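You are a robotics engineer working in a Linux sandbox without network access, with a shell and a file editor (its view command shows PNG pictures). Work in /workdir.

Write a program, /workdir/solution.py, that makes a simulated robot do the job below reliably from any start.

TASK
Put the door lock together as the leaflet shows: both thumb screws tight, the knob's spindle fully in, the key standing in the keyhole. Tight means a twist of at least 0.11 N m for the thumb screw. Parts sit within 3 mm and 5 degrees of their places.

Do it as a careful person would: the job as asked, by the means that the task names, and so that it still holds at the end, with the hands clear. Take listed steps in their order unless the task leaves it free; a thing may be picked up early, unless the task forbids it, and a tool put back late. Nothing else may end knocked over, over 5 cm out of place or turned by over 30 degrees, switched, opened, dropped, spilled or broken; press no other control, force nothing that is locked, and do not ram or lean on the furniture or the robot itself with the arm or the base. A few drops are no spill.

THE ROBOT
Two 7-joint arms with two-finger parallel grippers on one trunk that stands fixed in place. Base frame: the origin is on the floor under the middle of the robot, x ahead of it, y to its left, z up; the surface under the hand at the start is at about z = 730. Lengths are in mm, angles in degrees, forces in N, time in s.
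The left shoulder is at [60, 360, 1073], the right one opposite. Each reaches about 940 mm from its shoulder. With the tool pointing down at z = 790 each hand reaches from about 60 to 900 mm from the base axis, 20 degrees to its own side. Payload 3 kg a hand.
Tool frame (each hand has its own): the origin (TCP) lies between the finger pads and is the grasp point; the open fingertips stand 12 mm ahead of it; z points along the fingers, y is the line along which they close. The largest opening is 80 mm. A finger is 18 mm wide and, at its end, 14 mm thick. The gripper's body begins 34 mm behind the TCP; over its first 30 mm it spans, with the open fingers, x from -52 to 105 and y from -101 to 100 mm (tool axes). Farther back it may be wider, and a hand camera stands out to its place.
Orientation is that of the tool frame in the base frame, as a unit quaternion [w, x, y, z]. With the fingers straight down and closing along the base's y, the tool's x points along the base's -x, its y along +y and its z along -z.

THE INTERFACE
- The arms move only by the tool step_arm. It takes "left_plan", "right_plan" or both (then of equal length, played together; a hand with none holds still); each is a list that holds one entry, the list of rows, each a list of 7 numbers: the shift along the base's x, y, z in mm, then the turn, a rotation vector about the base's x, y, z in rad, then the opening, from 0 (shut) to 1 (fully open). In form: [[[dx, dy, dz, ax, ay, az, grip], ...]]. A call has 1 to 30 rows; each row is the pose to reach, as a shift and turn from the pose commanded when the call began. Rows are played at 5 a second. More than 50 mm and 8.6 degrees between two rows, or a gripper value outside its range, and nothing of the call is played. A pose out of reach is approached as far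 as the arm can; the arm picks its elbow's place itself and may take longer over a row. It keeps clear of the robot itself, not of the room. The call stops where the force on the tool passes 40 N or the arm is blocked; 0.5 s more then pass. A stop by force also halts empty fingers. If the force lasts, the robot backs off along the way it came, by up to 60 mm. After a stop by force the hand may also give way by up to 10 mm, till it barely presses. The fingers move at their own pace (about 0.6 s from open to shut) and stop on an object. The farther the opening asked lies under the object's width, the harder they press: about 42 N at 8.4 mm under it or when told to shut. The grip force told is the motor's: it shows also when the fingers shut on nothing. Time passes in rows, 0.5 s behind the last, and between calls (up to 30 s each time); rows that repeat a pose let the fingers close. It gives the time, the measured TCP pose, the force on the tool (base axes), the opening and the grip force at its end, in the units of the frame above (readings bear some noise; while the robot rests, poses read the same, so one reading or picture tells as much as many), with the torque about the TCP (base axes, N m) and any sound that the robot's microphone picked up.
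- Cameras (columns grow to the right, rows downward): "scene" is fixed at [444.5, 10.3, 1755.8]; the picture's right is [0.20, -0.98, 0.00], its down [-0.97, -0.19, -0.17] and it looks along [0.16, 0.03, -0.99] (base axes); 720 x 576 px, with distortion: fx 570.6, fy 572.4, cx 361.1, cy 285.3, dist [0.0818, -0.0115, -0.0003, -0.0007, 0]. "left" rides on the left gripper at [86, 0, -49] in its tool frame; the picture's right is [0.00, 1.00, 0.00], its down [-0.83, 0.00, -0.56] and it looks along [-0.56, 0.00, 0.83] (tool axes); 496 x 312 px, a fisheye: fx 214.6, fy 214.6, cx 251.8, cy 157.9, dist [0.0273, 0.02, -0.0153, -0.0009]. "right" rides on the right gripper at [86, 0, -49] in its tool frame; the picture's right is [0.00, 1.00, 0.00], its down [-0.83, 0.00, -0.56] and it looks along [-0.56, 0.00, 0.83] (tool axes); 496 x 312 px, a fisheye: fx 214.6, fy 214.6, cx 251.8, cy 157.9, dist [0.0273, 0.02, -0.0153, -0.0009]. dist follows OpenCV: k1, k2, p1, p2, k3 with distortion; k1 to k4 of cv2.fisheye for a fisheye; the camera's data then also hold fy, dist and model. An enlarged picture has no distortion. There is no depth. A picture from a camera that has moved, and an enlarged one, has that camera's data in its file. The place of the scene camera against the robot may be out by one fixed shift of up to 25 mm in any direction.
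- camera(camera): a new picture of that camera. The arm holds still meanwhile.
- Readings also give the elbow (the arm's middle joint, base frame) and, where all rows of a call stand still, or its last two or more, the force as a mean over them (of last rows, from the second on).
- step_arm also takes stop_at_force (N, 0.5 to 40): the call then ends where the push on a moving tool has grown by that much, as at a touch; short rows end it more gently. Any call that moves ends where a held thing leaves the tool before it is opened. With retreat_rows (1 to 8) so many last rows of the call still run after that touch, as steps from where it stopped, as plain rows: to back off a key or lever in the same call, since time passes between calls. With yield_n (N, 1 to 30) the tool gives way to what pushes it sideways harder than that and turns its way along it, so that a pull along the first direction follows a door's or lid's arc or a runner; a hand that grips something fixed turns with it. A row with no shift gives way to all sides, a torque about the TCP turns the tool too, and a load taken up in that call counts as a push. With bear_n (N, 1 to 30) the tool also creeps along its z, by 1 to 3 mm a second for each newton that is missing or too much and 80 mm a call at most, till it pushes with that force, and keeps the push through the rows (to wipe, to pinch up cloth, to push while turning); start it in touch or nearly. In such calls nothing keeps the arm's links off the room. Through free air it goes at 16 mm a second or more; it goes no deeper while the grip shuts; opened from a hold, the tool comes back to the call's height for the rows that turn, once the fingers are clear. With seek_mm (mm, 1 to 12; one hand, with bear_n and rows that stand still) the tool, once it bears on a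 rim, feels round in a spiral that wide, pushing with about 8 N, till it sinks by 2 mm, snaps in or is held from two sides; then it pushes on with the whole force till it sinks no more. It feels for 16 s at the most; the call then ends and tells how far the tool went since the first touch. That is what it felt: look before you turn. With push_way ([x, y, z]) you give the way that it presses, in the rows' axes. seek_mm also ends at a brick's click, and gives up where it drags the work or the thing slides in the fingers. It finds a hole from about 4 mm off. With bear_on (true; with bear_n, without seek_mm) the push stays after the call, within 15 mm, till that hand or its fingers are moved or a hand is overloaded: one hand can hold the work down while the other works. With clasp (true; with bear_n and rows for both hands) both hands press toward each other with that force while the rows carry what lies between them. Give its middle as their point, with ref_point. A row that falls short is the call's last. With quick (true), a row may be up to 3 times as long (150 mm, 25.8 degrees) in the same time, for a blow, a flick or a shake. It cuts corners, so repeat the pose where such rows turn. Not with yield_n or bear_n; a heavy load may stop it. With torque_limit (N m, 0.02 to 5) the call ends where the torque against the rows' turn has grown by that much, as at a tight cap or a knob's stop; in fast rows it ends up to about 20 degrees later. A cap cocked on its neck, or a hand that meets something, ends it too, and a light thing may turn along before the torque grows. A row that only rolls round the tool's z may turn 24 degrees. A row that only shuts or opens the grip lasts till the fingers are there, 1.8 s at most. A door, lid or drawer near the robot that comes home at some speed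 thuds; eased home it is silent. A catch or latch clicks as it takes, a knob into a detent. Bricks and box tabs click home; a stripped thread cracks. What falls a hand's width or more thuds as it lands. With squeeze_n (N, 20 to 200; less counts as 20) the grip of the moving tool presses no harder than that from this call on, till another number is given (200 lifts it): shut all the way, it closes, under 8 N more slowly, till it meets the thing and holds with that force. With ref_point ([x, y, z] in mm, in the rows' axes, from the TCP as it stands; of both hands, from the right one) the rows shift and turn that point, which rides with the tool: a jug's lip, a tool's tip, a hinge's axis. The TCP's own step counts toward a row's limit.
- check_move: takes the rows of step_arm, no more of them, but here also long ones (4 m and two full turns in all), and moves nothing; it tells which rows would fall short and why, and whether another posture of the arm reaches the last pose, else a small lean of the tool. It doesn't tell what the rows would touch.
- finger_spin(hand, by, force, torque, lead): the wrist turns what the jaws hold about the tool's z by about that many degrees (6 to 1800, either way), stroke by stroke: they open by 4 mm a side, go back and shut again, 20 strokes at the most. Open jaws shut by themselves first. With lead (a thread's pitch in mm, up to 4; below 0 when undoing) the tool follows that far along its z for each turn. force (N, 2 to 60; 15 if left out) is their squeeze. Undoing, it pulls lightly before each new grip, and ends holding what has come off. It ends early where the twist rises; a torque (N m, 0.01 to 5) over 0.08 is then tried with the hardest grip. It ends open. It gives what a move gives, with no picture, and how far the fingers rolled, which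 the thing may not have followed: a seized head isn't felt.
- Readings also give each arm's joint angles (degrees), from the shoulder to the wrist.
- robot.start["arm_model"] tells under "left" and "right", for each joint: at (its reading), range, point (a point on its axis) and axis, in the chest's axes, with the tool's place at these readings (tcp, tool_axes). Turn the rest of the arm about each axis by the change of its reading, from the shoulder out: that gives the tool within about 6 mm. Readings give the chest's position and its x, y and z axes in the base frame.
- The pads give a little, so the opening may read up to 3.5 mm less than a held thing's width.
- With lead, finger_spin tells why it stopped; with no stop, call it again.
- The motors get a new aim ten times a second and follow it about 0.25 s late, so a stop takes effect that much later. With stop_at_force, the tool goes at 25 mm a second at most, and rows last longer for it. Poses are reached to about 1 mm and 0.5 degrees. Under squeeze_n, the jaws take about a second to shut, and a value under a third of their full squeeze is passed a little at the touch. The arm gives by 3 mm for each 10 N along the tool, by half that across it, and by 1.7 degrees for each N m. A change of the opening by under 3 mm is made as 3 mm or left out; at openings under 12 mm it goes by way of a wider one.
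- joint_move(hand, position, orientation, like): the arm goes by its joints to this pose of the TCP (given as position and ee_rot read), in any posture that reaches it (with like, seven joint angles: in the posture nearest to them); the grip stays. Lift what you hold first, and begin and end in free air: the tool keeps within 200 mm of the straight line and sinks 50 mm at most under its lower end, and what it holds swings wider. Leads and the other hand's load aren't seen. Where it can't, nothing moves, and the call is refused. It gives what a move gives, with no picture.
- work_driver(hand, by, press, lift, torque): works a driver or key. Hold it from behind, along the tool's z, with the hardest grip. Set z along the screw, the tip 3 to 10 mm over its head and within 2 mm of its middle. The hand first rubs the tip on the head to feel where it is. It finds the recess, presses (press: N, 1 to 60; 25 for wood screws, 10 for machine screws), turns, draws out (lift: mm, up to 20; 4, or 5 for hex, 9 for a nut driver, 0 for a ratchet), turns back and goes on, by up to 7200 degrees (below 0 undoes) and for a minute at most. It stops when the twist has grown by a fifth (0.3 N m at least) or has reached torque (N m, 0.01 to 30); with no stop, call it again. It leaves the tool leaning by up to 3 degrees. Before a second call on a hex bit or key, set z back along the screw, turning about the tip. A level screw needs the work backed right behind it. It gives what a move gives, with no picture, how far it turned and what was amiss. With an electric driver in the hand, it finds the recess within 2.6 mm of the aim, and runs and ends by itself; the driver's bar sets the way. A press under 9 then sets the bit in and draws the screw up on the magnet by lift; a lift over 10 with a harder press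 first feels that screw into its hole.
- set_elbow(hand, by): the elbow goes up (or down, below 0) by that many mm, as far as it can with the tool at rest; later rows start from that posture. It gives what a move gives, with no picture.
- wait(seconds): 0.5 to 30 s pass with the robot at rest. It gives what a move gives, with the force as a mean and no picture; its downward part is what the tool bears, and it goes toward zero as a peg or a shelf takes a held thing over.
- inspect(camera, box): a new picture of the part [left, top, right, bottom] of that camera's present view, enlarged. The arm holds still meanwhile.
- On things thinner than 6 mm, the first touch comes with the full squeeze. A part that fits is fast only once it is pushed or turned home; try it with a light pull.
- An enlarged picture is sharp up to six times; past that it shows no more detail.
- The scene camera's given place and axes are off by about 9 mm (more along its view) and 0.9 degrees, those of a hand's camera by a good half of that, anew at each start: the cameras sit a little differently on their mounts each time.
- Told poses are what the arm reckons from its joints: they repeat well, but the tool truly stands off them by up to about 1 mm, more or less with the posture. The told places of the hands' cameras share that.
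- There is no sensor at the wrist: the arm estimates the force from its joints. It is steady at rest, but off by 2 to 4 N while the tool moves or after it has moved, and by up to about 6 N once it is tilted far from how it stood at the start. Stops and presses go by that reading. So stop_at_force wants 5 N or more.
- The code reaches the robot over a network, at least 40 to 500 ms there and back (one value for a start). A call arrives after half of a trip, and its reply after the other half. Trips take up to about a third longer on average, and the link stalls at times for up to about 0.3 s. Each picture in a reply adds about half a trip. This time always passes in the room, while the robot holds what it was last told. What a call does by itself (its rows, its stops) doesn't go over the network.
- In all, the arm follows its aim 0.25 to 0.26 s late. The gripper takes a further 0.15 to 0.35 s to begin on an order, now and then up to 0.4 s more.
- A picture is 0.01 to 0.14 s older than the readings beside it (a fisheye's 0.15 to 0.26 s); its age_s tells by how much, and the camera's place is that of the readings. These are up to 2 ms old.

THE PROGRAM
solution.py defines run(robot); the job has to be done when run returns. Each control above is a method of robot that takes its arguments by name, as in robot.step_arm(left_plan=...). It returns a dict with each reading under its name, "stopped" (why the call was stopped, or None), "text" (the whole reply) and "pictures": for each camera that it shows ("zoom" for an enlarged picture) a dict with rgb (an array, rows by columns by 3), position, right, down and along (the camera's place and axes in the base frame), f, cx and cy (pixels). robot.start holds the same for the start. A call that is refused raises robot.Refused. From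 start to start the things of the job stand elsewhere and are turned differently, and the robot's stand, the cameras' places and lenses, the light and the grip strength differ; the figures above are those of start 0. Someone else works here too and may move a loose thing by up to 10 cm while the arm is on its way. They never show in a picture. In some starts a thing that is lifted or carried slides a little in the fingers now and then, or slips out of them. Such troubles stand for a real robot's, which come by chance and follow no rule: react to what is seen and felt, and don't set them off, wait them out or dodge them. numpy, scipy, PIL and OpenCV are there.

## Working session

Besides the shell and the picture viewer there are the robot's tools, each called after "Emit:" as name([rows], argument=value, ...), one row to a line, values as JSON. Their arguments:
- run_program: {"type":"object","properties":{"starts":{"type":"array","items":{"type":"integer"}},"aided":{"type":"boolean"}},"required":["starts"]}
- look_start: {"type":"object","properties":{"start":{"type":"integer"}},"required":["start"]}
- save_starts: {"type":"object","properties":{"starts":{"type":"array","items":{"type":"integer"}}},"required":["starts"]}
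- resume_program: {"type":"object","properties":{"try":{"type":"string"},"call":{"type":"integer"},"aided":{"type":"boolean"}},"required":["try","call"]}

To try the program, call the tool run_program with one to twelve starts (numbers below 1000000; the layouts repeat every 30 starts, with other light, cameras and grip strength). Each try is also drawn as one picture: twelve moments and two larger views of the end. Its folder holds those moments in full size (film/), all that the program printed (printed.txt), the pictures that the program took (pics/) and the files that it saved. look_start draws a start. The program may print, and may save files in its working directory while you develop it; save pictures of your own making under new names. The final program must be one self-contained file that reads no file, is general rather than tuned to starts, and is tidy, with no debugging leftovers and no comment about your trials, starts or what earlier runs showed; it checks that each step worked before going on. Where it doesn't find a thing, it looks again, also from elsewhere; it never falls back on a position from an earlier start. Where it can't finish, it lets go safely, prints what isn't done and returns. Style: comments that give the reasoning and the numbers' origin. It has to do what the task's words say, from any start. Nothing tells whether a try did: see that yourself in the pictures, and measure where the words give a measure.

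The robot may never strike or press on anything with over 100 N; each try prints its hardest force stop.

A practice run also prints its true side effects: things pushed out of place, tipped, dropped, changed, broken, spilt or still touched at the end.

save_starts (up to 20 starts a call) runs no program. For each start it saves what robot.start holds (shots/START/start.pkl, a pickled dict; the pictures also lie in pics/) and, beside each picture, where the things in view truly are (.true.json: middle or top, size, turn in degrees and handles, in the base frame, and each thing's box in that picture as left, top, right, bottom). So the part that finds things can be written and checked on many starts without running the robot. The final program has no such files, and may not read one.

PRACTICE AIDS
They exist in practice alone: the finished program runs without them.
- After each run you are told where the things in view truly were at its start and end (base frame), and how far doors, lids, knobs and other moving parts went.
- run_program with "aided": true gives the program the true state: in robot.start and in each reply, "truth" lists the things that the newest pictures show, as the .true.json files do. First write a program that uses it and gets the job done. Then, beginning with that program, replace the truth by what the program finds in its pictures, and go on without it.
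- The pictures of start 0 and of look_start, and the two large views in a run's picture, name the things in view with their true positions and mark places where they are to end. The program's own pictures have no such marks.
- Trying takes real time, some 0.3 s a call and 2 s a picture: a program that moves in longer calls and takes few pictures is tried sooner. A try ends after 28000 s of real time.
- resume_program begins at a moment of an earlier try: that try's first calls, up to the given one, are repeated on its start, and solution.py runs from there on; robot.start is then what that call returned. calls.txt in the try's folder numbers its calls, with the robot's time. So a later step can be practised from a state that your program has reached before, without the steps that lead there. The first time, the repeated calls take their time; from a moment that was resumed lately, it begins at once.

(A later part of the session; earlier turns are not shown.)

```bash
cd /workdir && cat dev/p1_geom.py dev/p2_view.py
```

```text
import copy
import itertools
import math

import cv2
import numpy as np
from numpy.lib.stride_tricks import sliding_window_view
from scipy.ndimage import distance_transform_edt
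from scipy.optimize import least_squares
from scipy.spatial import ConvexHull
from scipy.spatial.distance import cdist
from scipy.spatial.transform import Rotation

# ----------------------------------------------------------------------------
# Rigid poses: 4 x 4 matrices, lengths in mm, angles in degrees.
# ----------------------------------------------------------------------------


def pose(x=0.0, y=0.0, z=0.0, yaw=0.0, pitch=0.0, roll=0.0):
    T = np.eye(4)
    T[:3, :3] = Rotation.from_euler("ZYX", [yaw, pitch, roll], degrees=True).as_matrix()
    T[:3, 3] = x, y, z
    return T


def nudge(v):
    """The pose of a shift v[:3] and a rotation vector v[3:]."""
    T = np.eye(4)
    T[:3, :3] = cv2.Rodrigues(np.radians(np.asarray(v[3:], float)))[0]
    T[:3, 3] = v[:3]
    return T


def twist(T):
    """The inverse of nudge."""
    return np.r_[T[:3, 3], Rotation.from_matrix(T[:3, :3]).as_rotvec(degrees=True)]


def inv(T):
    out = np.eye(4)
    out[:3, :3] = T[:3, :3].T
    out[:3, 3] = -T[:3, :3].T @ T[:3, 3]
    return out


def apply(T, points):
    return np.asarray(points, float) @ T[:3, :3].T + T[:3, 3]


def norm(v):
    return float(np.linalg.norm(v))


def wrap(angle, period=360.0):
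    return (angle + period / 2) % period - period / 2


def yaw_of(T):
    return math.degrees(math.atan2(T[1, 0] - T[0, 1], T[0, 0] + T[1, 1]))


def gap(A, B, points):
    """How far the points of a thing move at most between poses A and B."""
    return float(np.linalg.norm(apply(A, points) - apply(B, points), axis=1).max())


def tilt_of(T):
    return math.degrees(math.acos(min(1.0, max(-1.0, T[2, 2]))))


# ----------------------------------------------------------------------------
# Solids with flat faces. A solid is a list of faces, a face a list of loops.
# ----------------------------------------------------------------------------


def circle(r, x=0.0, y=0.0, n=20):
    a = np.arange(n) * 2 * np.pi / n
    return np.c_[x + r * np.cos(a), y + r * np.sin(a)]


def rect(x0, x1, y0, y1):
    return np.array([[x0, y0], [x1, y0], [x1, y1], [x0, y1]], float)


def walls(rings):
    return [[np.array([a[i - 1], a[i], b[i], b[i - 1]])] for a, b in zip(rings, rings[1:]) for i in range(len(a))]


def loft(levels, holes=()):
    """The solid through (outline, z) levels from below; holes are given the same way."""
    faces, bottom, top = [], [], []
    for k, stack in enumerate([levels, *holes]):
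        rings = [np.c_[np.asarray(line, float), np.full(len(line), z)] for line, z in stack]
        counterclockwise = cv2.contourArea(np.float32(rings[0][:, :2]), True) > 0
        if counterclockwise != (k == 0):
            rings = [ring[::-1] for ring in rings]
        faces += walls(rings)
        bottom.append(rings[0][::-1])
        top.append(rings[-1])
    return faces + [bottom, top]


def prism(outline, z0, z1, *holes):
    return loft([(outline, z0), (outline, z1)], [[(h, z0), (h, z1)] for h in holes])


def box(x0, x1, y0, y1, z0, z1):
    return prism(rect(x0, x1, y0, y1), z0, z1)


def lathe(profile, x=0.0, y=0.0, bore=0.0, n=20):
    """The solid of revolution of (radius, z) points, with a bore of that radius."""
    hole = [[(circle(bore, x, y, n), profile[i][1]) for i in (0, -1)]] if bore else []
    return loft([(circle(r, x, y, n), z) for r, z in profile], hole)


def wire(path, r):
    """A round wire along a path that is nowhere upright."""
    path = np.array(path, float)
    rings = []
    for point, run in zip(path, np.gradient(path, axis=0)):
        side = np.cross(run, [0, 0, 1])
        rings.append(point + circle(r, n=12) @ [side / norm(side), np.cross(run, side) / norm(run) / norm(side)])
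    return walls(rings) + [[rings[0][::-1]], [rings[-1]]]


def placed(T, solid):
    return [[apply(T, loop) for loop in face] for face in solid]


class Shape:
    """Solids joined into one thing, sorted by their look: brass, grey (iron, steel, paper) or wood."""

    def __init__(self, brass=(), grey=(), wood=()):
        self.faces, sides, owner, normals, edges, pairs = [], [], [], [], [], []
        for look, solid in [(k, solid) for k, group in enumerate((brass, grey, wood)) for solid in group]:
            unpaired = {}
            for face in solid:
                number = len(normals)
                self.faces.append((face, look))
                area = np.cross(face[0], np.roll(face[0], -1, 0)).sum(0)
                normals.append(area / (norm(area) + 1e-12))
                for loop in face:
                    for a, b in zip(loop, np.roll(loop, -1, 0)):
                        sides.append((a, b))
                        owner.append(number)
                        other = unpaired.pop((b.tobytes(), a.tobytes()), None)
                        if other is None:
                            unpaired[a.tobytes(), b.tobytes()] = number
                        else:
                            edges.append((a, b))
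                            pairs.append((other, number))
        self.sides, self.owner = np.array(sides), np.array(owner)
        self.normals, self.edges, self.pairs = np.array(normals), np.array(edges), np.array(pairs)
        first = np.unique(self.owner, return_index=True)[1]
        self.offsets = (self.sides[first, 0] * self.normals).sum(1)
        # Facets of round faces meet at 30 degrees or less and draw no line.
        self.sharp = (self.normals[self.pairs[:, 0]] * self.normals[self.pairs[:, 1]]).sum(1) < 0.82
        self.points = np.unique(self.sides[:, 0].round(2), axis=0)
        self.middle = (self.points.min(0) + self.points.max(0)) / 2
        self.radius = float(np.linalg.norm(self.points - self.middle, axis=1).max())

    def relief(self, T, cell, border=8):
        """This shape at T from above: the first cell's number, and each cell's height and look (-1: none)."""
        ends = apply(T, self.points)[:, :2]
        first = np.floor((ends.min(0) - border) / cell).astype(int)
        size = np.ceil((ends.max(0) + border) / cell).astype(int) - first + 1
        heights, looks = np.full(size[::-1], -1e3, np.float32), np.full(size[::-1], -1, np.int8)
        for (face, look), normal in zip(self.faces, self.normals @ T[:3, :3].T):
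            if normal[2] > 0.02:
                loops = [apply(T, loop) for loop in face]
                cells = [loop[:, :2] / cell - first for loop in loops]
                low, high = np.floor(cells[0].min(0)).astype(int), np.ceil(cells[0].max(0)).astype(int) + 1
                mask = np.zeros((high - low)[::-1], np.uint8)
                cv2.fillPoly(mask, [np.int32(np.rint((c - low) * 16)) for c in cells], 1, shift=4)
                x, y = ((np.arange(low[k], high[k]) + first[k]) * cell for k in (0, 1))
                z = (normal @ loops[0][0] - normal[0] * x - normal[1] * y[:, None]) / normal[2]
                z = np.clip(z, loops[0][:, 2].min(), loops[0][:, 2].max())
                window = np.s_[low[1]:high[1], low[0]:high[0]]
                above = (mask > 0) & (z > heights[window])
                heights[window][above], looks[window][above] = z[above], look
        return first, heights, looks

    def resting(self, up):
        """The pose in which this shape stands on z = 0 with that direction of its own pointing up."""
        T = nudge(np.r_[0, 0, 0, Rotation.align_vectors([[0, 0, 1]], [up])[0].as_rotvec(degrees=True)])
        return pose(z=-apply(T, self.points)[:, 2].min()) @ T

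    def facing(self, eye):
        return self.normals @ eye > self.offsets

    def hides(self, eye, points):
        """Which of the points lie behind this shape, seen from eye (all in its own frame)."""
        hidden = np.zeros(len(points), bool)
        keep = self.facing(eye)[self.owner]
        if not len(points) or not keep.any():
            return hidden
        faces, first = np.unique(self.owner[keep], return_index=True)
        rays = points - eye
        # Crossing counts in a picture plane that is square to the line of sight.
        along = (self.middle - eye) / norm(self.middle - eye)
        right = np.cross(along, [0.36, 0.48, 0.8])
        axes = np.array([right, np.cross(along, right), along]).T
        ends, seen = (self.sides[keep] - eye) @ axes, rays @ axes
        ends = np.float32(ends[..., :2] / np.maximum(ends[..., 2:], 1.0))
        near = np.flatnonzero(seen[:, 2] > 1.0)
        uv = np.float32(seen[near, :2] / seen[near, 2:])
        inside = ((uv > ends.min((0, 1))) & (uv < ends.max((0, 1)))).all(1)
        near, uv = near[inside], uv[inside]
        if not len(near):
            return hidden
        (u0, v0), (u1, v1), u, v = ends[:, 0].T, ends[:, 1].T, uv[:, :1], uv[:, 1:]
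        crosses = ((v0 > v) != (v1 > v)) & (((u1 - u0) * (v - v0) > (u - u0) * (v1 - v0)) == (v1 > v0))
        covered = np.logical_xor.reduceat(crosses, first, axis=1)
        behind = points[near] @ self.normals[faces].T < self.offsets[faces] - 0.15
        hidden[near] = (covered & behind).any(1)
        return hidden

    def outline(self, eye, step):
        """Edge numbers and places along them, every step mm on the lines that eye would see."""
        front = self.facing(eye)[self.pairs]
        drawn = np.flatnonzero((front[:, 0] != front[:, 1]) | (self.sharp & front.any(1)))
        run = self.edges[drawn, 1] - self.edges[drawn, 0]
        sight = self.edges[drawn].mean(1) - eye
        length = np.linalg.norm(np.cross(run, sight), axis=1) / np.linalg.norm(sight, axis=1)
        total = np.cumsum(length)
        marks = np.arange(step / 2, total[-1], step)
        k = np.searchsorted(total, marks)
        return drawn[k], np.clip(1 - (total[k] - marks) / length[k], 0.02, 0.98)

    def at(self, edge, t):
        """Points and directions for what outline gave."""
        run = self.edges[edge, 1] - self.edges[edge, 0]
        return self.edges[edge, 0] + run * t[:, None], run / np.linalg.norm(run, axis=1, keepdims=True)
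# ----------------------------------------------------------------------------
# Seeing. The parts are shiny and mirror the table, so their colour says
# little; they are found and measured by laying their edges on the pictures'.
# ----------------------------------------------------------------------------

# The hand camera in the tool frame, from the robot's data sheet.
MOUNT = np.eye(4)
MOUNT[:3, :3] = Rotation.from_matrix([[0, -0.8268, -0.5625], [1, 0, 0], [0, -0.5625, 0.8268]]).as_matrix()
MOUNT[:3, 3] = 86, 0, -48.7
BINS = 8  # edge directions that are told apart when searching


def edge_maps(tone, level):
    """Per edge direction, how much each pixel looks like such an edge (0 to 1); level is a half-sure slope."""
    gx, gy = (cv2.Sobel(tone, cv2.CV_32F, *order, scale=1 / 8) for order in ((1, 0), (0, 1)))
    add = np.ones((1, 3), np.float32)
    xx, yy, xy = (cv2.transform(product, add) for product in (gx * gx, gy * gy, gx * gy))
    angles = np.arange(BINS) * 2 * np.pi / BINS
    scale = 1 / (xx + yy + level ** 2)
    c, s = (xx - yy) * scale, 2 * xy * scale
    return np.array([np.maximum(math.cos(a) * c + math.sin(a) * s, 0) for a in angles])


def tolerant(maps, radius):
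    """Edge maps that forgive a miss by radius pixels, but still like a hit best."""
    disc = cv2.getStructuringElement(cv2.MORPH_ELLIPSE, (2 * radius + 1,) * 2)
    return np.array([cv2.blur(cv2.dilate(m, disc), (radius | 1,) * 2) for m in maps])


def colour(tone):
    """Red over blue and red over green, which do not change with the brightness, and blue itself."""
    logs = np.log(np.maximum(np.exp(tone) - 17, 1))
    return np.dstack([logs[..., :1] - logs[..., :0:-1], logs[..., 2]])


def direction_bin(normal):
    return np.rint(np.arctan2(normal[..., 1], normal[..., 0]) * BINS / np.pi).astype(int) % BINS


class View:
    """An enlarged (pinhole) picture of a hand camera."""

    def __init__(self, picture, arm):
        self.rgb, self.f, self.arm = picture["rgb"], picture["f"], arm
        self.centre = np.array([picture["cx"], picture["cy"]], float)
        self.told = np.eye(4)
        axes = np.array([picture["right"], picture["down"], picture["along"]], float).T
        self.told[:3, :3] = Rotation.from_matrix(axes).as_matrix()
        self.told[:3, 3] = picture["position"]
        self.tool = self.told @ inv(MOUNT)
        self.blockers = []  # (shape, pose) of the fingers and of what they held
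        # Logarithms make an edge on black iron count like one on bright brass.
        self.tone = cv2.GaussianBlur(np.log(np.float32(self.rgb) + 25), (0, 0), 0.7)
        self.maps = {}

    @property
    def camera(self):
        return self.told @ self.arm.mounting

    def pixels(self, points):
        """Where points of the camera's frame show."""
        return self.f * points[..., :2] / np.maximum(points[..., 2:], 1.0) + self.centre

    def shows(self, uv, margin=4):
        return ((uv > margin) & (uv < np.array(self.rgb.shape[1::-1]) - 1 - margin)).all(-1)

    def lines(self, T, points, directions):
        """Camera coordinates, pixels and picture normals of edge points of a thing at T."""
        seen = inv(self.camera) @ T
        local = apply(seen, points)
        uv = self.pixels(local)
        run = self.pixels(local + 0.1 * directions @ seen[:3, :3].T) - uv
        run /= np.linalg.norm(run, axis=1, keepdims=True) + 1e-9
        return local, uv, np.c_[-run[:, 1], run[:, 0]]

    def samples(self, shape, T, others=(), spacing=4.0):
        """Points and directions, some pixels apart, on those edges of shape at T that show here."""
        camera = self.camera
        middle = apply(inv(camera) @ T, shape.middle)
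        step = spacing * max(middle[2], 40.0) / self.f
        points, directions = shape.at(*shape.outline((inv(T) @ camera)[:3, 3], step))
        world = apply(T, points)
        local = apply(inv(camera), world)
        keep = np.flatnonzero(self.shows(self.pixels(local)) & (local[:, 2] > 10))
        for other, where in [(shape, T), *others, *self.blockers]:
            if other is not shape or where is T:
                back = inv(where)
                keep = keep[~other.hides(apply(back, camera[:3, 3]), apply(back, world[keep]))]
        return points[keep], directions[keep]

    def nearest_edges(self, uv, normal, reach):
        """The picture's edge next to each sample: its offset in pixels, and how sure it is."""
        offsets = np.arange(-reach - 2, reach + 3, dtype=np.float32)
        run = np.c_[normal[:, 1], -normal[:, 0]]
        profile = 0
        for side in (-1.5, 0, 1.5):
            grid = np.float32((uv + side * run)[:, None] + offsets[None, :, None] * normal[:, None])
            profile = profile + cv2.remap(self.tone, grid, None, cv2.INTER_LINEAR,
                                          borderMode=cv2.BORDER_REPLICATE) / 3
        slope = np.linalg.norm(profile[:, 2:] - profile[:, :-2], axis=2) / 2
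< truncated lines 335-385 >
... 6)), np.zeros(6), 0.0
        for view, (points, directions) in used:
            seen, uv, normal = view.lines(T, points, directions)
            pixel = seen[:, 2] / view.f  # mm per pixel
            span = int(np.clip(round(reach / pixel.mean()), 2, 24))
            offset, sure = view.nearest_edges(uv, normal, span)
            across = np.c_[normal, -(normal * seen[:, :2]).sum(1) / seen[:, 2]]
            across = across @ (inv(view.camera) @ frame)[:3, :3]
            J = np.c_[across, np.radians(np.cross(apply(inv(frame) @ T, points) - v[:3], across))]
            # However many samples a picture gives, the shapes are good to about 0.05 mm only.
            variance = (0.05 ** 2 + (0.1 * pixel.mean()) ** 2) * max(len(points), 100)
            weight = sure / (1 + (offset / max(0.7, 0.3 * span)) ** 2) ** 2 / variance
            information += J.T @ (J * weight[:, None])
            pull += J.T @ (weight * offset * pixel)
            support += (sure * np.exp(-(offset / np.maximum(0.4 / pixel, 1.0)) ** 2)).sum() / count
        v += np.linalg.solve(information + prior, pull - prior @ v)
    return Fit(frame @ nudge(v) @ local, support, information, count)


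def likely_twists(shape, T, views, spread, frame, others, count):
    """The twists within two spreads that lay the edges best, by a random search that narrows down."""
    local = inv(frame) @ T
    tables = []
    for view in views:
        points, directions = view.samples(shape, T, others, 6.0)
        if len(points) >= 8:
            pick = np.unique(np.linspace(0, len(points) - 1, max(60, 240 // len(views))).astype(int))
            seen, _, normal = view.lines(T, points[pick], directions[pick])
            tables.append((view, np.float32(apply(local, points[pick])), direction_bin(normal), seen[:, 2].mean()))
    if not tables:
        return [np.zeros(6)]
    rng = np.random.default_rng(1)
    twists = np.r_[np.zeros((1, 6)), rng.uniform(-2, 2, (1500, 6)) * spread]
    arm = np.r_[np.ones(3), np.full(3, np.radians(np.linalg.norm(apply(local, shape.points), axis=1).max()))]
    slack = max(0.3 * (spread * arm).max(), 0.6)
    for scatter in (0.35, 0.2, 0.1, 0):
        turns = Rotation.from_rotvec(twists[:, 3:], degrees=True).as_matrix()
        score = 0
        for view, points, bins, depth in tables:
            seen = inv(view.camera) @ frame
            moved = np.float32(seen[:3, :3] @ turns) @ points.T + np.float32(apply(seen, twists[:, :3]))[..., None]
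            uv = moved[:, :2] * np.float32(view.f / 2) / np.maximum(moved[:, 2:], 1) + np.float32(view.centre / 2)[:, None]
            uv = np.clip(uv, 0, 247).astype(np.int32)
            score = score + view.response(slack * view.f / depth)[bins, uv[:, 1], uv[:, 0]].sum(1, dtype=float)
        twists = twists[np.argsort(-score * (1 - 0.004 * np.square(twists / spread).sum(1)))[:40]]
        if scatter:
            twists = np.r_[twists, np.repeat(twists, 14, 0) + rng.normal(0, scatter, (560, 6)) * spread]
            slack = max(0.6 * slack, 0.5)
    chosen = []
    for v in twists:
        if all(np.abs((v - other) * arm).max() > 1.5 for other in chosen):
            chosen.append(v)
    return chosen[:count]


def measure(shape, T, views, spread, others=(), frame=None, tries=2):
    """The pose near T that the views support best. spread tells how far off T may be
    (mm along and degrees about the axes of frame: level, through the thing's middle, if left out)."""
    frame = pose(*apply(T, shape.middle)) if frame is None else frame
    spread = np.array(spread, float)
    starts = likely_twists(shape, T, views, spread, frame, others, tries)
    return max((refine(shape, T, views, spread, frame, v, others) for v in starts), key=lambda fit: fit.support)


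def best_yaw(shape, fit, views, others, turns=(0,)):
    """Most edges of a round thing fit at any yaw, so a fit can miss that its arm or legs point elsewhere.
    This tries the 36 degrees to either side of each of the turns."""
    fits = [measure(shape, fit.T @ pose(yaw=turn), views, (0.4, 0.4, 0.4, 0.5, 0.8, 18), others, fit.T, 4) for turn in turns]
    best = max(fits, key=lambda entry: entry.support)
    return best if best.support > fit.support + 0.02 else fit


def spindle_votes(T, view):
    """The yaw of the camera about the knob at T; and for each half degree from there up to 90, how well the picture
    shows the end edges of the square spindle. Their slopes tell its yaw; the long edges are too rounded for that."""
    x, y, _ = apply(inv(T), view.camera[:3, 3])
    facing, edge, scores = math.degrees(math.atan2(y, x)), np.linspace((3.9, -2.9, 0.2), (3.9, 2.9, 0.2), 30), []
    for yaw in np.arange(-90, 90, 0.5):
        seen, uv, normal = view.lines(T @ pose(yaw=facing + yaw), edge, np.tile([0, 1, 0], (30, 1)))
        offsets = np.arange(-1.4, 1.4, 0.03)[:, None, None] * view.f / seen[0, 2]
        profile = cv2.remap(view.tone, np.float32(uv + offsets * normal), None, cv2.INTER_CUBIC)
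        # An edge that is seen nearly end on tells nothing.
        scores.append(np.linalg.norm(profile[4:] - profile[:-4], axis=2).mean(1).max() * np.clip((75 - abs(yaw)) / 15, 0, 1))
    return facing, np.log(np.add(scores[:180], scores[180:]) + 1e-6)


def any_poses(shape, views, near, floor, others, count):
    """Rough poses, all different, for a thing that lies anyhow over the floor, its middle within 24 mm of near."""
    cell = max(1.4, shape.radius / 20)
    places = np.mgrid[-24:24:cell, -24:24:cell, 1:56:1.3 * cell].reshape(3, -1).T + [*near[:2], floor]
    centre = places.mean(0)
    # So many random turns that the next one moves the thing's rim by about two cells.
    turns = Rotation.random(200 * math.ceil((shape.radius / cell) ** 3 / 40 + 20), random_state=1)
    matrices = np.float32(turns.as_matrix())
    # What shows of the shape from 300 sides: 48 points with their edges' directions, and the length of it all.
    sides, patterns, lengths = matrices[:300, 2], [], []
    for eye in shape.middle + 200 * sides:
        points, directions = shape.at(*shape.outline(eye, cell / 2))
        shown = np.c_[points - shape.middle, directions][~shape.hides(eye, points)]
        patterns.append(shown[np.linspace(0, len(shown) - 1, 48).astype(int)].reshape(96, 3))
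        lengths.append(len(shown))
    patterns, weights, tables = np.float32(patterns), np.sqrt(np.float32(lengths)), []
    for view in views:
        back = inv(view.camera)
        middle = apply(back, centre)
        scale = cell * view.f / middle[2]  # pixels to a cell
        shifts = np.rint((view.pixels(apply(back, places)) - view.pixels(middle)) / scale).astype(int)
        span, rim = np.abs(shifts).max(), int(1.5 * shape.radius / cell)
        maps = view.unexplained(others, view.pixels(middle), scale, span + rim)
        tables.append((view, back, middle, scale, rim, sliding_window_view(maps, (2 * span + 1,) * 2, (1, 2)), shifts + span))
    best, where = [], []
    for chunk in matrices.reshape(-1, 200, 3, 3):
        score = 0
        for view, back, middle, scale, rim, windows, shifts in tables:
            side = (((view.camera[:3, 3] - centre) @ chunk) @ sides.T).argmax(1)
            seen = patterns[side] @ (back[:3, :3] @ chunk).transpose(0, 2, 1)
            uv = view.pixels(middle + seen[:, ::2])
            bins = direction_bin((view.pixels(middle + seen[:, ::2] + 0.1 * seen[:, 1::2]) - uv) @ [[0, 1], [-1, 0]])
            u, v = np.clip(np.rint((uv - view.pixels(middle)) / scale) + rim, 0, 2 * rim).astype(int).transpose(2, 0, 1)
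            # Bare wood scores about 20 of 100 a point, and a long outline that fits says more than a short one.
            hits = (windows[bins, v, u].sum(1, np.int16) - 20 * 48) * weights[side, None, None]
            score = score + hits.transpose(1, 2, 0).copy()[shifts[:, 1], shifts[:, 0]]
        best += list(score.max(0))
        where += list(places[score.argmax(0)])
    best, where, found = np.array(best), np.array(where), []
    for _ in range(count):
        k = best.argmax()
        alike = (matrices[:, :, 2] @ matrices[k, :, 2] > 0.96) & (np.linalg.norm(where - where[k], axis=1) < 8)
        best[alike] = -np.inf
        found.append(nudge(np.r_[where[k], turns[k].as_rotvec(degrees=True)]) @ pose(*-shape.middle))
    return found


class Chart:
    """Views from above, laid over each other at any height, to search an area for a shape."""

    CELL = 2  # mm

    def __init__(self, views, table, area):
        self.views, self.table, self.levels = views, table, {}
        self.origin = np.array([area[0], area[2]], float)
        self.size = np.array([area[1] - area[0], area[3] - area[2]], int) // self.CELL
        self.allowed = np.ones(self.size[::-1], bool)

    def rectified(self, view, height):
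        """(first cell, tone at 1 mm a pixel, mask) of the level plane at that height."""
        camera = view.camera
        corners = (np.array([[0, 0], [495, 0], [0, 495], [495, 495]]) - view.centre) / view.f
        rays = np.c_[corners, np.ones(4)] @ camera[:3, :3].T
        ground = camera[:2, 3] + rays[:, :2] * (camera[2, 3] - self.table - height) / np.maximum(-rays[:, 2:], 0.1)
        first, last = (np.clip((ends - self.origin) // self.CELL, 0, self.size).astype(int)
                       for ends in (ground.min(0), ground.max(0)))
        if (last - first).min() < 4:
            return None
        seen = inv(camera) @ pose(*(self.origin + first * self.CELL), self.table + height)
        H = np.array([[view.f, 0, view.centre[0]], [0, view.f, view.centre[1]], [0, 0, 1]]) @ seen[:3, [0, 1, 3]]
        size, flags = tuple((last - first) * self.CELL), cv2.INTER_LINEAR | cv2.WARP_INVERSE_MAP
        mask = np.pad(np.ones((488, 488), np.float32), 4)
        for shape, where in view.blockers:
            outline = view.pixels(apply(inv(camera) @ where, shape.points))
            cv2.fillConvexPoly(mask, cv2.convexHull(np.int32(np.clip(outline, -5000, 5000))), 0)
        mask = cv2.warpPerspective(cv2.erode(mask, np.ones((5, 5))), H, size, flags=flags)
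        return first, cv2.warpPerspective(view.tone, H, size, flags=flags, borderMode=cv2.BORDER_REPLICATE), mask

    def level(self, height, slack=1):
        """Maps of that height, averaged over the views so that only what lies there agrees:
        edges by direction, then how much each cell looks like brass, grey, wood and paper."""
        if (height, slack) not in self.levels:
            total = np.zeros((BINS + 4, *self.size[::-1]), np.float32)
            seen = np.zeros(self.size[::-1], np.float32)
            for view in self.views:
                found = self.rectified(view, height)
                if found:
                    (i, j), tone, mask = found
                    # With more or less sheen, wood changes a third as much in red over green as in red over blue.
                    # Brass is yellower than that, the floor redder. Paper is grey, and no darker in blue than wood.
                    warm, red, blue = np.moveaxis(colour(tone) - view.arm.wood, -1, 0)
                    grey, yellow = np.clip(-warm / 0.2 - 0.7, 0, 1), warm / 3 - red
                    brass = np.clip(yellow / 0.05 - 0.7, 0, 1) * (1 - grey)
                    looks = np.array([brass, grey, (1 - brass - grey) * (yellow > -0.06), grey * (blue > -0.2)])
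                    maps = np.r_[tolerant(edge_maps(tone, 0.1), slack), looks][:, ::self.CELL, ::self.CELL]
                    mask = mask[::self.CELL, ::self.CELL]
                    total[:, j:j + mask.shape[0], i:i + mask.shape[1]] += maps * mask
                    seen[j:j + mask.shape[0], i:i + mask.shape[1]] += mask
            total /= np.maximum(seen, 0.5)
            # A place with edges of every direction speaks less for any one of them.
            total[:BINS] = np.maximum(total[:BINS] - 0.3 * np.roll(total[:BINS], BINS // 2, 0), 0)
            self.levels[height, slack] = np.int8(127 * total)
        return self.levels[height, slack]

    @staticmethod
    def template(shape, lying):
        """Points, and for each its edge's direction or its look, of shape as seen from above:
        on its edges, on its faces, and just outside it (where its look should end)."""
        def some(rows, count):
            rows = rows[rows[:, 2] < rows[:, 2].min() + 90]
            return rows[np.linspace(0, len(rows) - 1, count).astype(int)]

        eye = apply(inv(lying), [0.3, 0.2, 3000])
        points, directions = shape.at(*shape.outline(eye, 1.0))
        edges = np.c_[apply(lying, points), directions @ lying[:3, :3].T][~shape.hides(eye, points)]
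        first, heights, looks = shape.relief(lying, 1.0)
        distance, nearest = distance_transform_edt(looks < 0, return_indices=True)
        y, x = np.indices(looks.shape)
        cells = np.stack([x + first[0], y + first[1], heights[tuple(nearest)], looks[tuple(nearest)]], -1)
        order = np.random.default_rng(1).permutation
        faces = np.vstack([order(cells[looks == k])[:200] for k in np.unique(looks[looks >= 0])])
        return some(edges, 72), some(faces, 36), some(order(cells[(distance > 3.5) & (distance < 7)]), 36)

    def candidates(self, shape, rest, count, slack=1, turns=(0, 360)):
        """(score, pose) of the places where shape, lying as rest says, matches best."""
        lying = pose(*-apply(rest, shape.middle)[:2]) @ rest
        edges, faces, around = self.template(shape, lying)
        wooden = faces[0, 3] == 2  # wood on wood: there is no change of look around it
        points = np.r_[edges[:, :3], faces[:, :3], around[:0 if wooden else None, :3]]
        levels = [self.level(2 + 4 * int(z // 4), slack) for z in np.maximum(points[:, 2], 0)]
        looks = BINS + np.r_[faces[:, 3], around[:, 3]].astype(int)
        w, h = self.size
        best, yaws = np.zeros((h, w), np.int16), np.zeros((h, w), np.float32)
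        step = math.degrees((1.5 + slack) / np.linalg.norm(points[:, :2], axis=1).max())
        for yaw in np.arange(*turns, min(step, 10)):
            cells = np.rint(apply(pose(yaw=yaw), points)[:, :2] / self.CELL).astype(int).tolist()
            kinds = np.r_[direction_bin(apply(pose(yaw=yaw + 90), edges[:, 3:])), looks]
            total = np.zeros((h, w), np.int16)
            for n, (maps, k, (i, j)) in enumerate(zip(levels, kinds, cells)):
                shifted = maps[k, max(0, j):h + j, max(0, i):w + i]
                total[max(0, -j):h - j, max(0, -i):w - i] += shifted if n < len(edges) + len(faces) else -shifted
            yaws[total > best] = yaw
            np.maximum(best, total, out=best)
        best *= self.allowed
        found = []
        for _ in range(count):
            j, i = np.unravel_index(best.argmax(), best.shape)
            x, y = self.origin + self.CELL * np.array([i, j])
            found.append((best[j, i] / 127 / (len(edges) + len(faces)), pose(x, y, self.table, yaws[j, i]) @ lying))
            cv2.circle(best, (int(i), int(j)), 4 + int(shape.radius / 12), 0, -1)
        return found
```

```bash
cd /workdir && cat dev/p3_models.py dev/p4_arm.py
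```

```text
# ----------------------------------------------------------------------------
# The lock's parts, as measured in close pictures (to about 0.1 mm). Each has
# its origin on its underside and its axes along the case's when it is in place.
# ----------------------------------------------------------------------------

FLOOR, RIM = 2.7, 20.5  # top of the case's floor and of its walls
PIVOT, SPRING_PIN, HUB, KEYHOLE = (-18, -13), (12, 12), (-36.05, 15.05), (8, -33)
BOSSES = (60.1, 10.55), (-60.1, -37.05)
GUIDE_PINS = (-8, 16.6), (-15, 34.5), (-15, 47.7), (-33.5, 31.6), (-58.7, 41.1)


def stadium(r, x, y0, y1):
    a = np.linspace(0, np.pi, 9)
    return np.r_[np.c_[x + r * np.cos(a), y1 + r * np.sin(a)], np.c_[x - r * np.cos(a), y0 - r * np.sin(a)]]


def keyhole(x, y):
    a = np.linspace(-2.55, 2.55, 13)
    return np.r_[np.c_[x - 3.8 * np.sin(a), y + 3.8 * np.cos(a)], [(x - 2.1, y - 13.2), (x + 2.1, y - 13.2)]]


CASE = Shape(grey=[
    prism([(76, -55), (76, -27.7), (73.2, -27.7), (73.2, -52.2), (-73.2, -52.2), (-73.2, 52.2), (73.2, 52.2),
           (73.2, 45.8), (76, 45.8), (76, 55), (-76, 55), (-76, -55)], 0, RIM),
    box(73.2, 76, 1.7, 22.4, 0, RIM), box(-74, 76, -53, 53, 0, FLOOR),
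    *(lathe([(5.5, FLOOR), (5.5, 20.35)], *at, bore=2.5) for at in BOSSES),
    *(lathe([(2.6, FLOOR), (2.6, 21.25), (1.6, 24.25)], *at, n=14) for at in (PIVOT, SPRING_PIN)),
    *(lathe([(2, FLOOR), (2, 10.8), (1, 13.8)], *at, n=14) for at in GUIDE_PINS),
    lathe([(11.8, FLOOR), (11.8, 6.15)], *HUB, bore=9.55, n=24),
    lathe([(5.35, FLOOR), (5.35, 5.75)], *KEYHOLE, bore=3.7)])

DEAD_BOLT = Shape(
    brass=[box(22.2, 60, -13.7, 13.7, 0, 14.8), box(38, 44.1, -18, -13.7, 0, 11.9)],
    grey=[prism(rect(-58, 22.2, -10, 10), 0, 2.85, rect(-49.4, -32, -3.3, 3.3)),
          lathe([(2.4, 2.85), (2.4, 11.55), (1.4, 14.55)], n=14)])

LEVER = Shape(brass=[prism(
    [(-6.9, 5.9), (30.3, 10.9), (60, 10.9), (60, -10.9), (36, -10.9), (24, -4.9), (12.2, -7.4), (-6.9, -4.9)],
    0, 2.85, circle(3.2, n=16),
    [(42.5, -3.35), (50.5, -3.35), (50.5, -6.6), (55.25, -6.6), (55.25, 6.6), (50.5, 6.6), (50.5, 3.35), (42.5, 3.35)])])

LATCH_BOLT = Shape(
    brass=[placed(pose(roll=90), prism([(0, 0), (36.2, 0), (36.2, 2.3), (25.1, 14.4), (0, 14.4)], -11, 11)),
           box(14.9, 19.8, -14.9, -11, 0, 11.5)],
    grey=[prism([(-108, 10.9), (-108, -6.7), (-101.3, -6.7), (-101.3, 3.3), (0, 3.3), (0, 10.9)], 0, 8.6)])

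FOLLOWER = Shape(brass=[
    prism(circle(8.9, n=24), 0, 16.7, rect(-4.67, 4.67, -4.67, 4.67)),
    placed(pose(yaw=23.2), prism(np.r_[stadium(2.5, 0, 0, 18.3)[:9], [(-2.5, 7.9), (2.5, 7.9)]], 4.25, 10))])

SPRING = Shape(grey=[
    wire([(5.2 * math.cos(a), 5.2 * math.sin(a), 0.8 + 0.4 * a) for a in np.linspace(0, 10 * math.pi, 66)], 1),
    wire([(-1.75, -5, 1), (-23.75, 1.2, 1)], 1), wire([(4.75, 3, 1), (37.2, 15.8, 1)], 1)])

COVER = Shape(
    brass=[prism(rect(-73, 73, -51.9, 51.9), 3, 3.05, rect(-72.25, 72.25, -51.15, 51.15)),
           lathe([(16.1, 3), (16.1, 3.7), (13, 5.27), (12.6, 5.3), (12.6, 11.4), (11.6, 13.8)], *HUB, bore=6.4, n=24),
           prism(stadium(7.5, 8, -43, -32.1), 3, 3.25, keyhole(*KEYHOLE))],
    grey=[prism(rect(-75.8, 75.8, -54.8, 54.8), 0, 3, *(circle(3.25, *at, 14) for at in (PIVOT, SPRING_PIN)),
                *(circle(3, *at, 14) for at in BOSSES))])

SCREW = Shape(brass=[lathe([(1.5, 0), (2.25, 1), (2.25, 9)], n=14), lathe([(5.6, 9), (8.05, 11), (8.05, 18.55), (7.07, 20)])])

SQUARE = np.array([(4, -3.2), (4, 3.2), (3.2, 4), (-3.2, 4), (-4, 3.2), (-4, -3.2), (-3.2, -4), (3.2, -4)])
KNOB = Shape(
    brass=[lathe([(11, 27.9), (11, 30.9), (8.9, 32.9), (8.9, 41.9), (18.3, 46.4), (22.7, 53.4), (23, 58.5),
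                  (21, 64.8), (15, 70.4), (7, 73), (2, 73.6)], n=24)],
    grey=[loft([(0.8 * SQUARE, 0), (SQUARE, 0.8), (SQUARE, 27.9)])])

KEY = Shape(grey=[
    lathe([(2.3, 0), (2.97, 0.7), (2.97, 41.4), (4.7, 43.4), (2.97, 45.45), (2.97, 50.5)], n=14),
    box(-1.36, 1.36, -11.95, -2.5, 5.5, 15.25),
    placed(pose(z=62.3, pitch=90), prism(circle(13.25), -2, 2, circle(8.2)))])

# What else stands on the table.
LEVER_HOLDER = Shape(wood=[box(-85, 85, -45, 45, 0, 8), *(box(x - 4, x + 4, -33, 30, 8, 20) for x in (-55, 0, 55))])
COVER_HOLDER = Shape(wood=[box(-60, 60, -40, 40, 0, 6), *(box(x - 4, x + 4, -35, 35, 6, 18) for x in (-45, 45))])
SCREW_HOLDER = Shape(wood=[prism(rect(-100, 100, -30, 30), 0, 36, circle(6.5, 75), keyhole(15, 0))])
# Kept free about the case: the palm swings 105 mm around each screw that it turns.
WORKPLACE = Shape(grey=[lathe([(112, 0), (112, 9)], *at) for at in (*BOSSES, (0, 0))])
SOMETHING = Shape(grey=[lathe([(45, 0), (45, 25)])])  # felt, but not seen
LEAFLET = Shape(grey=[placed(pose(roll=90), prism([(0, 0), (193, 0), (96, 265)], -210, 210))])


# ----------------------------------------------------------------------------
# The arms.
# ----------------------------------------------------------------------------

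DOWN = pose(pitch=180)  # fingers down, the camera on the robot's side
OPEN, TIP = 80.0, 12.0  # the widest opening; how far the fingertips stand ahead of the TCP
# The finger at +y as its own camera sees it, from the pad's face: pad, tip and shank.
FINGER = [loft([(rect(-8.85, 8.85, 0, 9.5), -5.05), (rect(-7.9, 7.9, 0, 9.75), 10.95)]),
          loft([(rect(-8.85, 8.85, 9.5, 14.45), -5.05), (rect(-7.9, 7.9, 9.75, 14.65), 10.95)]),
          loft([(rect(-10.8, 10.8, 17.2, 25.1), -22.1), (rect(-8.35, 8.35, 7.05, 15.85), -5.05)])]
# What a finger hides, with a millimetre to spare.
FINGER_SHADE = Shape(grey=[loft([(rect(-12, 12, 10, 27), -40), (rect(-12, 12, 10, 27), -22),
                                 (rect(-10, 10, 4, 17), -6.2)]), box(-9.7, 9.7, -0.3, 15.5, -6.2, 11.8)])
PALM_SOLID = box(-15, 15, -100, 100, -45, -34.1)
PALM = Shape(grey=[PALM_SOLID])


def cloud(spacing, *levels):
    """Points throughout the solid through these (x0, x1, y0, y1, z) levels."""
    points = []
    for a, b in zip(levels, levels[1:]):
        for x0, x1, y0, y1, z in np.linspace(a, b, int(abs(a[4] - b[4]) / spacing / 2) + 2):
            x, y = np.meshgrid(*(np.linspace(lo, hi, int((hi - lo) / spacing) + 2) for lo, hi in ((x0, x1), (y0, y1))))
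            points.append(np.c_[x.ravel(), y.ravel(), np.full(x.size, z)])
    return np.vstack(points)


# For keeping clear of things: a finger, and the palm, plug, camera and wrist behind it.
FINGER_POINTS = cloud(2.4, (-9, 9, 0, 14.6, TIP), (-9, 9, 0, 15.9, -5), (-11, 11, 12, 26, -22))
HAND_POINTS = np.vstack([cloud(9, (-16, 16, -104, 104, -34), (-32, 32, -104, 104, -70), (-32, 32, -104, 104, -100)),
                         cloud(9, (-54, -30, -22, 22, -42), (-54, -30, -22, 22, -88)),
                         cloud(9, (73, 116, -18, 18, -47), (30, 116, -18, 18, -88)),
                         cloud(18, (-50, 50, -50, 50, -100), (-70, 70, -70, 70, -170), (-70, 70, -70, 70, -260))])


class Trouble(Exception):
    """A step did not go as planned."""


class Stuck(Exception):
    """The job cannot go on."""


def hand_at(point, heading, lean=0.0):
    """Fingers down at that point, turned to heading; a lean about the closing line lifts the camera's side."""
    return pose(*point, heading, 180 + lean)


def raised(T, by):
    return pose(z=by) @ T


def finger_poses(width):
    return pose(y=width / 2), pose(yaw=180) @ pose(y=width / 2)


def finger_points(width):
    return np.vstack([apply(T, FINGER_POINTS) for T in finger_poses(width)])


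def lean_and_heading(T):
    """A tool's orientation as a turn about the vertical followed by the shortest tilt (a rotation vector)."""
    axis = np.cross([0, 0, -1], T[:3, 2])
    tilt = axis / (norm(axis) + 1e-12) * (180 - tilt_of(T))
    return tilt, yaw_of(nudge(np.r_[0, 0, 0, -tilt]) @ T @ DOWN)


class Arm:
    def __init__(self, robot, name):
        self.robot, self.name, self.side = robot, name, 1 if name == "left" else -1
        self.lens = robot.start["pictures"][name]
        model = robot.start["arm_model"][name]
        self.shoulder = np.add(robot.start["chest position"], model["point"][0])
        self.roll_middle = -self.side * abs(np.mean(model["range"][6]))
        self.mounting = np.eye(4)  # the camera's true place against the told one
        self.wood = None  # the table's colour in this camera
        self.bias = np.zeros(3)  # from the told TCP to the one that the pictures tell, which is steadier
        self.opening = OPEN  # as asked; width is what the fingers read
        self.load, self.hold = None, None  # the thing in the fingers, and its pose in the tool frame
        self.gripped, self.votes = 0.0, 0  # the width at which they took it; what pictures say of a spindle's yaw
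        self.read(robot.start)
        self.first_posture = self.angles

    def read(self, reply):
        w, x, y, z = reply[self.name + "_ee_rot"]
        self.T = pose(*(reply[self.name + "_position"] + self.bias))
        self.T[:3, :3] = Rotation.from_quat([x, y, z, w]).as_matrix()
        self.width = reply[self.name + "_grip_width"]
        self.angles = [float(angle) for angle in reply[self.name + "_joint angles"]]
        self.reply = reply
        if self.load:
            self.load.T = self.T @ self.hold

    def call(self, control, **arguments):
        try:
            self.read(getattr(self.robot, control)(**arguments))
        except self.robot.Refused as refusal:
            raise Trouble(f"the robot refused a move ({refusal})") from None

    def grab(self, thing, hold):
        self.load, self.hold, self.gripped, self.votes = thing, hold, self.width, 0

    def holds(self):
        """Empty fingers go on to shut."""
        return self.load is not None and self.width > max(0.15, self.gripped - 6)

    def winding(self):
        """With the upper arm upright, the first and third joints share one axis. Over many moves
        they can turn against each other till one meets its stop, and the hand then falls short."""
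        return abs(self.angles[0] - self.angles[2])

    def unwind(self):
        x, y, z, w = Rotation.from_matrix(self.T[:3, :3]).as_quat().tolist()
        self.call("joint_move", hand=self.name, position=self.T[:3, 3].tolist(), orientation=[w, x, y, z],
                  like=self.first_posture[:6] + self.angles[6:])

    def roll(self, T):
        """How far from the middle of its range the last joint stands for that pose."""
        azimuth = math.degrees(math.atan2(*(T[:3, 3] - self.shoulder)[1::-1]))
        return wrap(lean_and_heading(T)[1] - azimuth - self.roll_middle), azimuth

    def spare(self, T):
        """By how many mm or degrees the pose is within reach. By the arm's model, the wrist lies
        207 mm behind the TCP and 88 mm beside the tool's axis, at most 719 mm from the shoulder."""
        offset = T[:3, 3] - 207 * T[:3, 2] - self.shoulder
        along = offset @ T[:3, 2]
        return min(719 - math.hypot(norm(offset - along * T[:3, 2]) - 88, along), 156 - abs(self.roll(T)[0]))

    def within_reach(self, T):
        """T, drawn toward the shoulder by up to 60 mm if it lies too far out."""
        inward = (self.shoulder - T[:3, 3])[:2]
        options = (pose(*by * inward / norm(inward)) @ T for by in range(0, 61, 2))
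        return next((option for option in options if self.spare(option) > 0), T)

    def outline(self):
        """Points of the hand and of its load, in the tool frame."""
        points = [HAND_POINTS, finger_points(self.width)[::3], finger_points(max(self.width, self.opening))[::3]]
        return np.vstack(points + ([apply(self.hold, self.load.kind.skin)] if self.load else []))

    def between(self, A, B, step=45.0):
        """Poses from A (left out) to B, at most step mm apart, turning the way that the last joint can."""
        (tilt_a, heading), (tilt_b, _) = lean_and_heading(A), lean_and_heading(B)
        turn = sum(self.roll(B)) - sum(self.roll(A))
        # A row may turn 8.6 degrees for its 50 mm; the first and last rows are halves, to ease in and out.
        length = max(norm(B[:3, 3] - A[:3, 3]), 5.6 * (abs(turn) + norm(tilt_b - tilt_a)))
        count = max(1, math.ceil(length / step))
        shares = np.r_[np.arange(0.5, count) / count, 1] if count > 1 else [1]
        return [nudge(np.r_[A[:3, 3] + s * (B[:3, 3] - A[:3, 3]), tilt_a + s * (tilt_b - tilt_a)])
                @ hand_at((0, 0, 0), heading + s * turn) for s in shares]

    def play(self, poses, **options):
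        """Runs through the poses; tells why it stopped early, if it did."""
        origin, poses = self.T, list(poses)
        while poses:
            rows = []
            while poses and len(rows) < 30 and not (rows and norm(rows[-1][3:6]) > 2.8):
                last = poses.pop(0)
                turn = Rotation.from_matrix(last[:3, :3] @ origin[:3, :3].T).as_rotvec()
                rows.append([float(v) for v in (*(last[:3, 3] - origin[:3, 3]), *turn, self.opening / OPEN)])
            self.call("step_arm", **{self.name + "_plan": [rows]}, **options)
            if self.reply["stopped"]:
                return self.reply["stopped"]
            origin = last
        return None

    def line(self, *goals, step=45.0):
        """Poses straight from goal to goal, with a row of rest at each, so that no corner is cut."""
        poses, start = [], self.T
        for goal in goals:
            if gap(start, goal, FINGER_POINTS[::50]) > 0.3:
                poses += self.between(start, goal, step) + [goal]
                start = goal
        return poses

    def go(self, *goals, step=45.0, **options):
        return self.play(self.line(*goals, step=step), **options)

    def follow(self, poses):
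        """As play, where nothing should be in the way."""
        stopped = self.play(poses)
        # Rows count from the commanded pose, and after a touch that lies some millimetres beyond the true one.
        if poses and not stopped and 2.5 < gap(self.T, poses[-1], FINGER_POINTS) < 9:
            stopped = self.go(poses[-1])
        if stopped or (poses and gap(self.T, poses[-1], FINGER_POINTS) > 4):
            raise Trouble(f"the {self.name} hand did not get where it was sent ({stopped})")

    def lower(self, goal, step):
        """Down to goal, stopping at a touch (7 N is just over the reading's error). Tells how far it stayed above."""
        self.go(goal, step=step, stop_at_force=7)
        return self.T[2, 3] - goal[2, 3]

    def reach(self, *goals, step=45.0):
        self.follow(self.line(*goals, step=step))

    def open_to(self, width):
        self.opening = min(width, OPEN)
        self.play([self.T] * 2)

    def window(self, middle, half):
        """An enlarged picture, given by its middle and half its width on the plane 1 ahead of the camera."""
        along = np.linspace(-0.8, 0.8, 5)
        sides = np.array([np.c_[np.full(5, end), along][:, ::order] for end in (-1, 1) for order in (1, -1)])
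        rays = middle + half * sides
        radius = np.linalg.norm(rays, axis=2, keepdims=True) + 1e-9
        angle, lens = np.arctan(radius), self.lens
        bent = angle * (1 + sum(k * angle ** (2 * n + 2) for n, k in enumerate(lens["dist"])))
        uv = np.clip(rays / radius * bent * [lens["f"], lens["fy"]] + [lens["cx"], lens["cy"]], 0, lens["rgb"].shape[1::-1])
        # The fisheye bends the square's sides; the box to ask for is the one that lies inside them.
        box = [uv[0, :, 0].max(), uv[1, :, 1].max(), uv[2, :, 0].min(), uv[3, :, 1].min()]
        view = View(self.robot.inspect(camera=self.name, box=[int(round(v)) for v in box])["pictures"]["zoom"], self)
        self.bias += 0.3 * (view.tool[:3, 3] - self.T[:3, 3])
        self.T = view.tool
        view.blockers = [(PALM, self.T), *((FINGER_SHADE, self.T @ T) for T in finger_poses(self.width))]
        if self.load:
            self.load.T = self.T @ self.hold
        return view

    def look(self, points, widest=0.46):
        """Enlarged pictures of these points of the room: as many as it takes to keep them fine.
        Under a half width of 0.19 a picture gets no sharper."""
        local = apply(inv(self.T @ MOUNT @ self.mounting), points)
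        rays = np.clip(local[:, :2] / np.maximum(local[:, 2:], 10), (-1.5, -0.85), (1.5, 0.85))
        low, size = rays.min(0) - 0.03, np.ptp(rays, axis=0) + 0.06
        counts = np.ceil(size / (2 * widest))
        tiles, shares = np.unique((rays - low) // (size / counts), axis=0, return_counts=True)
        return [self.window(np.clip(low + (tile + 0.5) * size / counts, (-1.2, -0.7), (1.2, 0.7)), max(*size / counts / 2, 0.19))
                for tile in tiles[shares > 0.04 * len(rays)]]

    def own_view(self, view):
        """The view with the tool frame for its room."""
        own = copy.copy(view)
        own.told, own.blockers = MOUNT, [(shape, inv(view.tool) @ T) for shape, T in view.blockers]
        return own
```

```bash
cd /workdir && sed -n 95,160p dev/p2_view.py
```

```text
        profile = 0
        for side in (-1.5, 0, 1.5):
            grid = np.float32((uv + side * run)[:, None] + offsets[None, :, None] * normal[:, None])
            profile = profile + cv2.remap(self.tone, grid, None, cv2.INTER_LINEAR,
                                          borderMode=cv2.BORDER_REPLICATE) / 3
        slope = np.linalg.norm(profile[:, 2:] - profile[:, :-2], axis=2) / 2
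        left, mid, right = slope[:, :-2], slope[:, 1:-1], slope[:, 2:]
        offsets = offsets[2:-2] + 0.5 * (left - right) / np.minimum(left - 2 * mid + right, -1e-6)
        # Grain and wood figure stay under about 0.03 per pixel; real edges saturate the weight.
        sure = np.where((mid >= left) & (mid > right), mid ** 2 / (mid ** 2 + 0.04 ** 2), 0)
        best = np.argmax(sure * np.sqrt(mid) / (1 + (offsets / (0.5 * reach)) ** 2), axis=1)
        rows = np.arange(len(uv))
        return np.clip(offsets[rows, best], -reach, reach), sure[rows, best]

    def response(self, radius):
        """Tolerant edge maps at half size; radius is in pixels of the full picture."""
        radius = min((1, 2, 3, 5, 8), key=lambda step: abs(step - radius / 2))
        if not self.maps:
            self.maps[0] = np.uint8(255 * edge_maps(self.tone, 0.06)).reshape(BINS, 248, 2, 248, 2).max((2, 4))
        if radius not in self.maps:
            self.maps[radius] = tolerant(self.maps[0], radius)
        return self.maps[radius]

    def unexplained(self, others, middle, scale, half):
        """Tolerant maps of the edges that the others do not account for: half cells of scale pixels around middle."""
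        maps = np.uint8(100 * edge_maps(self.tone, 0.06))
        for shape, T in [*others, *self.blockers]:
            _, uv, normal = self.lines(T, *self.samples(shape, T, others, 2.0))
            for (u, v), k in zip(np.rint(uv).astype(int), direction_bin(normal)):
                maps[np.arange(k - 2, k + 3) % BINS, v - 3:v + 4, u - 3:u + 4] = 0
        warp = np.c_[scale * np.eye(2), middle - scale * half]
        maps = np.array([cv2.warpAffine(m, warp, (2 * half + 1,) * 2, flags=cv2.INTER_LINEAR | cv2.WARP_INVERSE_MAP)
                         for m in tolerant(maps, round(scale))])
        return np.uint8(np.maximum(maps - 0.3 * np.roll(maps, BINS // 2, 0), 0))


class Fit:
    """A measured pose. support is the share of the expected edges that the pictures show."""

    def __init__(self, T, support, information, count):
        self.T, self.support, self.information, self.count = T, float(support), information, count
        # For comparing unlike poses: a quarter of any outline finds some edge by chance.
        self.evidence = (self.support - 0.25) * math.sqrt(count)


def refine(shape, T, views, spread, frame, start=np.zeros(6), others=(), reaches=(1.6, 1.0, 0.6, 0.45)):
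    """Least squares on the edges. The pose is T moved by a twist in frame, whose standard
    deviations beforehand are spread; each round looks for edges within its reach (mm)."""
    local, v = inv(frame) @ T, np.array(start, float)
    prior = np.diag(1 / np.square(spread))
    samples = [view.samples(shape, frame @ nudge(v) @ local, others) for view in views]
    used = [(view, s) for view, s in zip(views, samples) if len(s[0]) >= 12]
    count = sum(len(s[0]) for _, s in used)
    information, support = np.zeros((6, 6)), 0.0
    for reach in reaches:
        T = frame @ nudge(v) @ local
        information, pull, support = np.zeros((6, 6)), np.zeros(6), 0.0
        for view, (points, directions) in used:
            seen, uv, normal = view.lines(T, points, directions)
            pixel = seen[:, 2] / view.f  # mm per pixel
            span = int(np.clip(round(reach / pixel.mean()), 2, 24))
            offset, sure = view.nearest_edges(uv, normal, span)
            across = np.c_[normal, -(normal * seen[:, :2]).sum(1) / seen[:, 2]]
            across = across @ (inv(view.camera) @ frame)[:3, :3]
            J = np.c_[across, np.radians(np.cross(apply(inv(frame) @ T, points) - v[:3], across))]
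            # However many samples a picture gives, the shapes are good to about 0.05 mm only.
```

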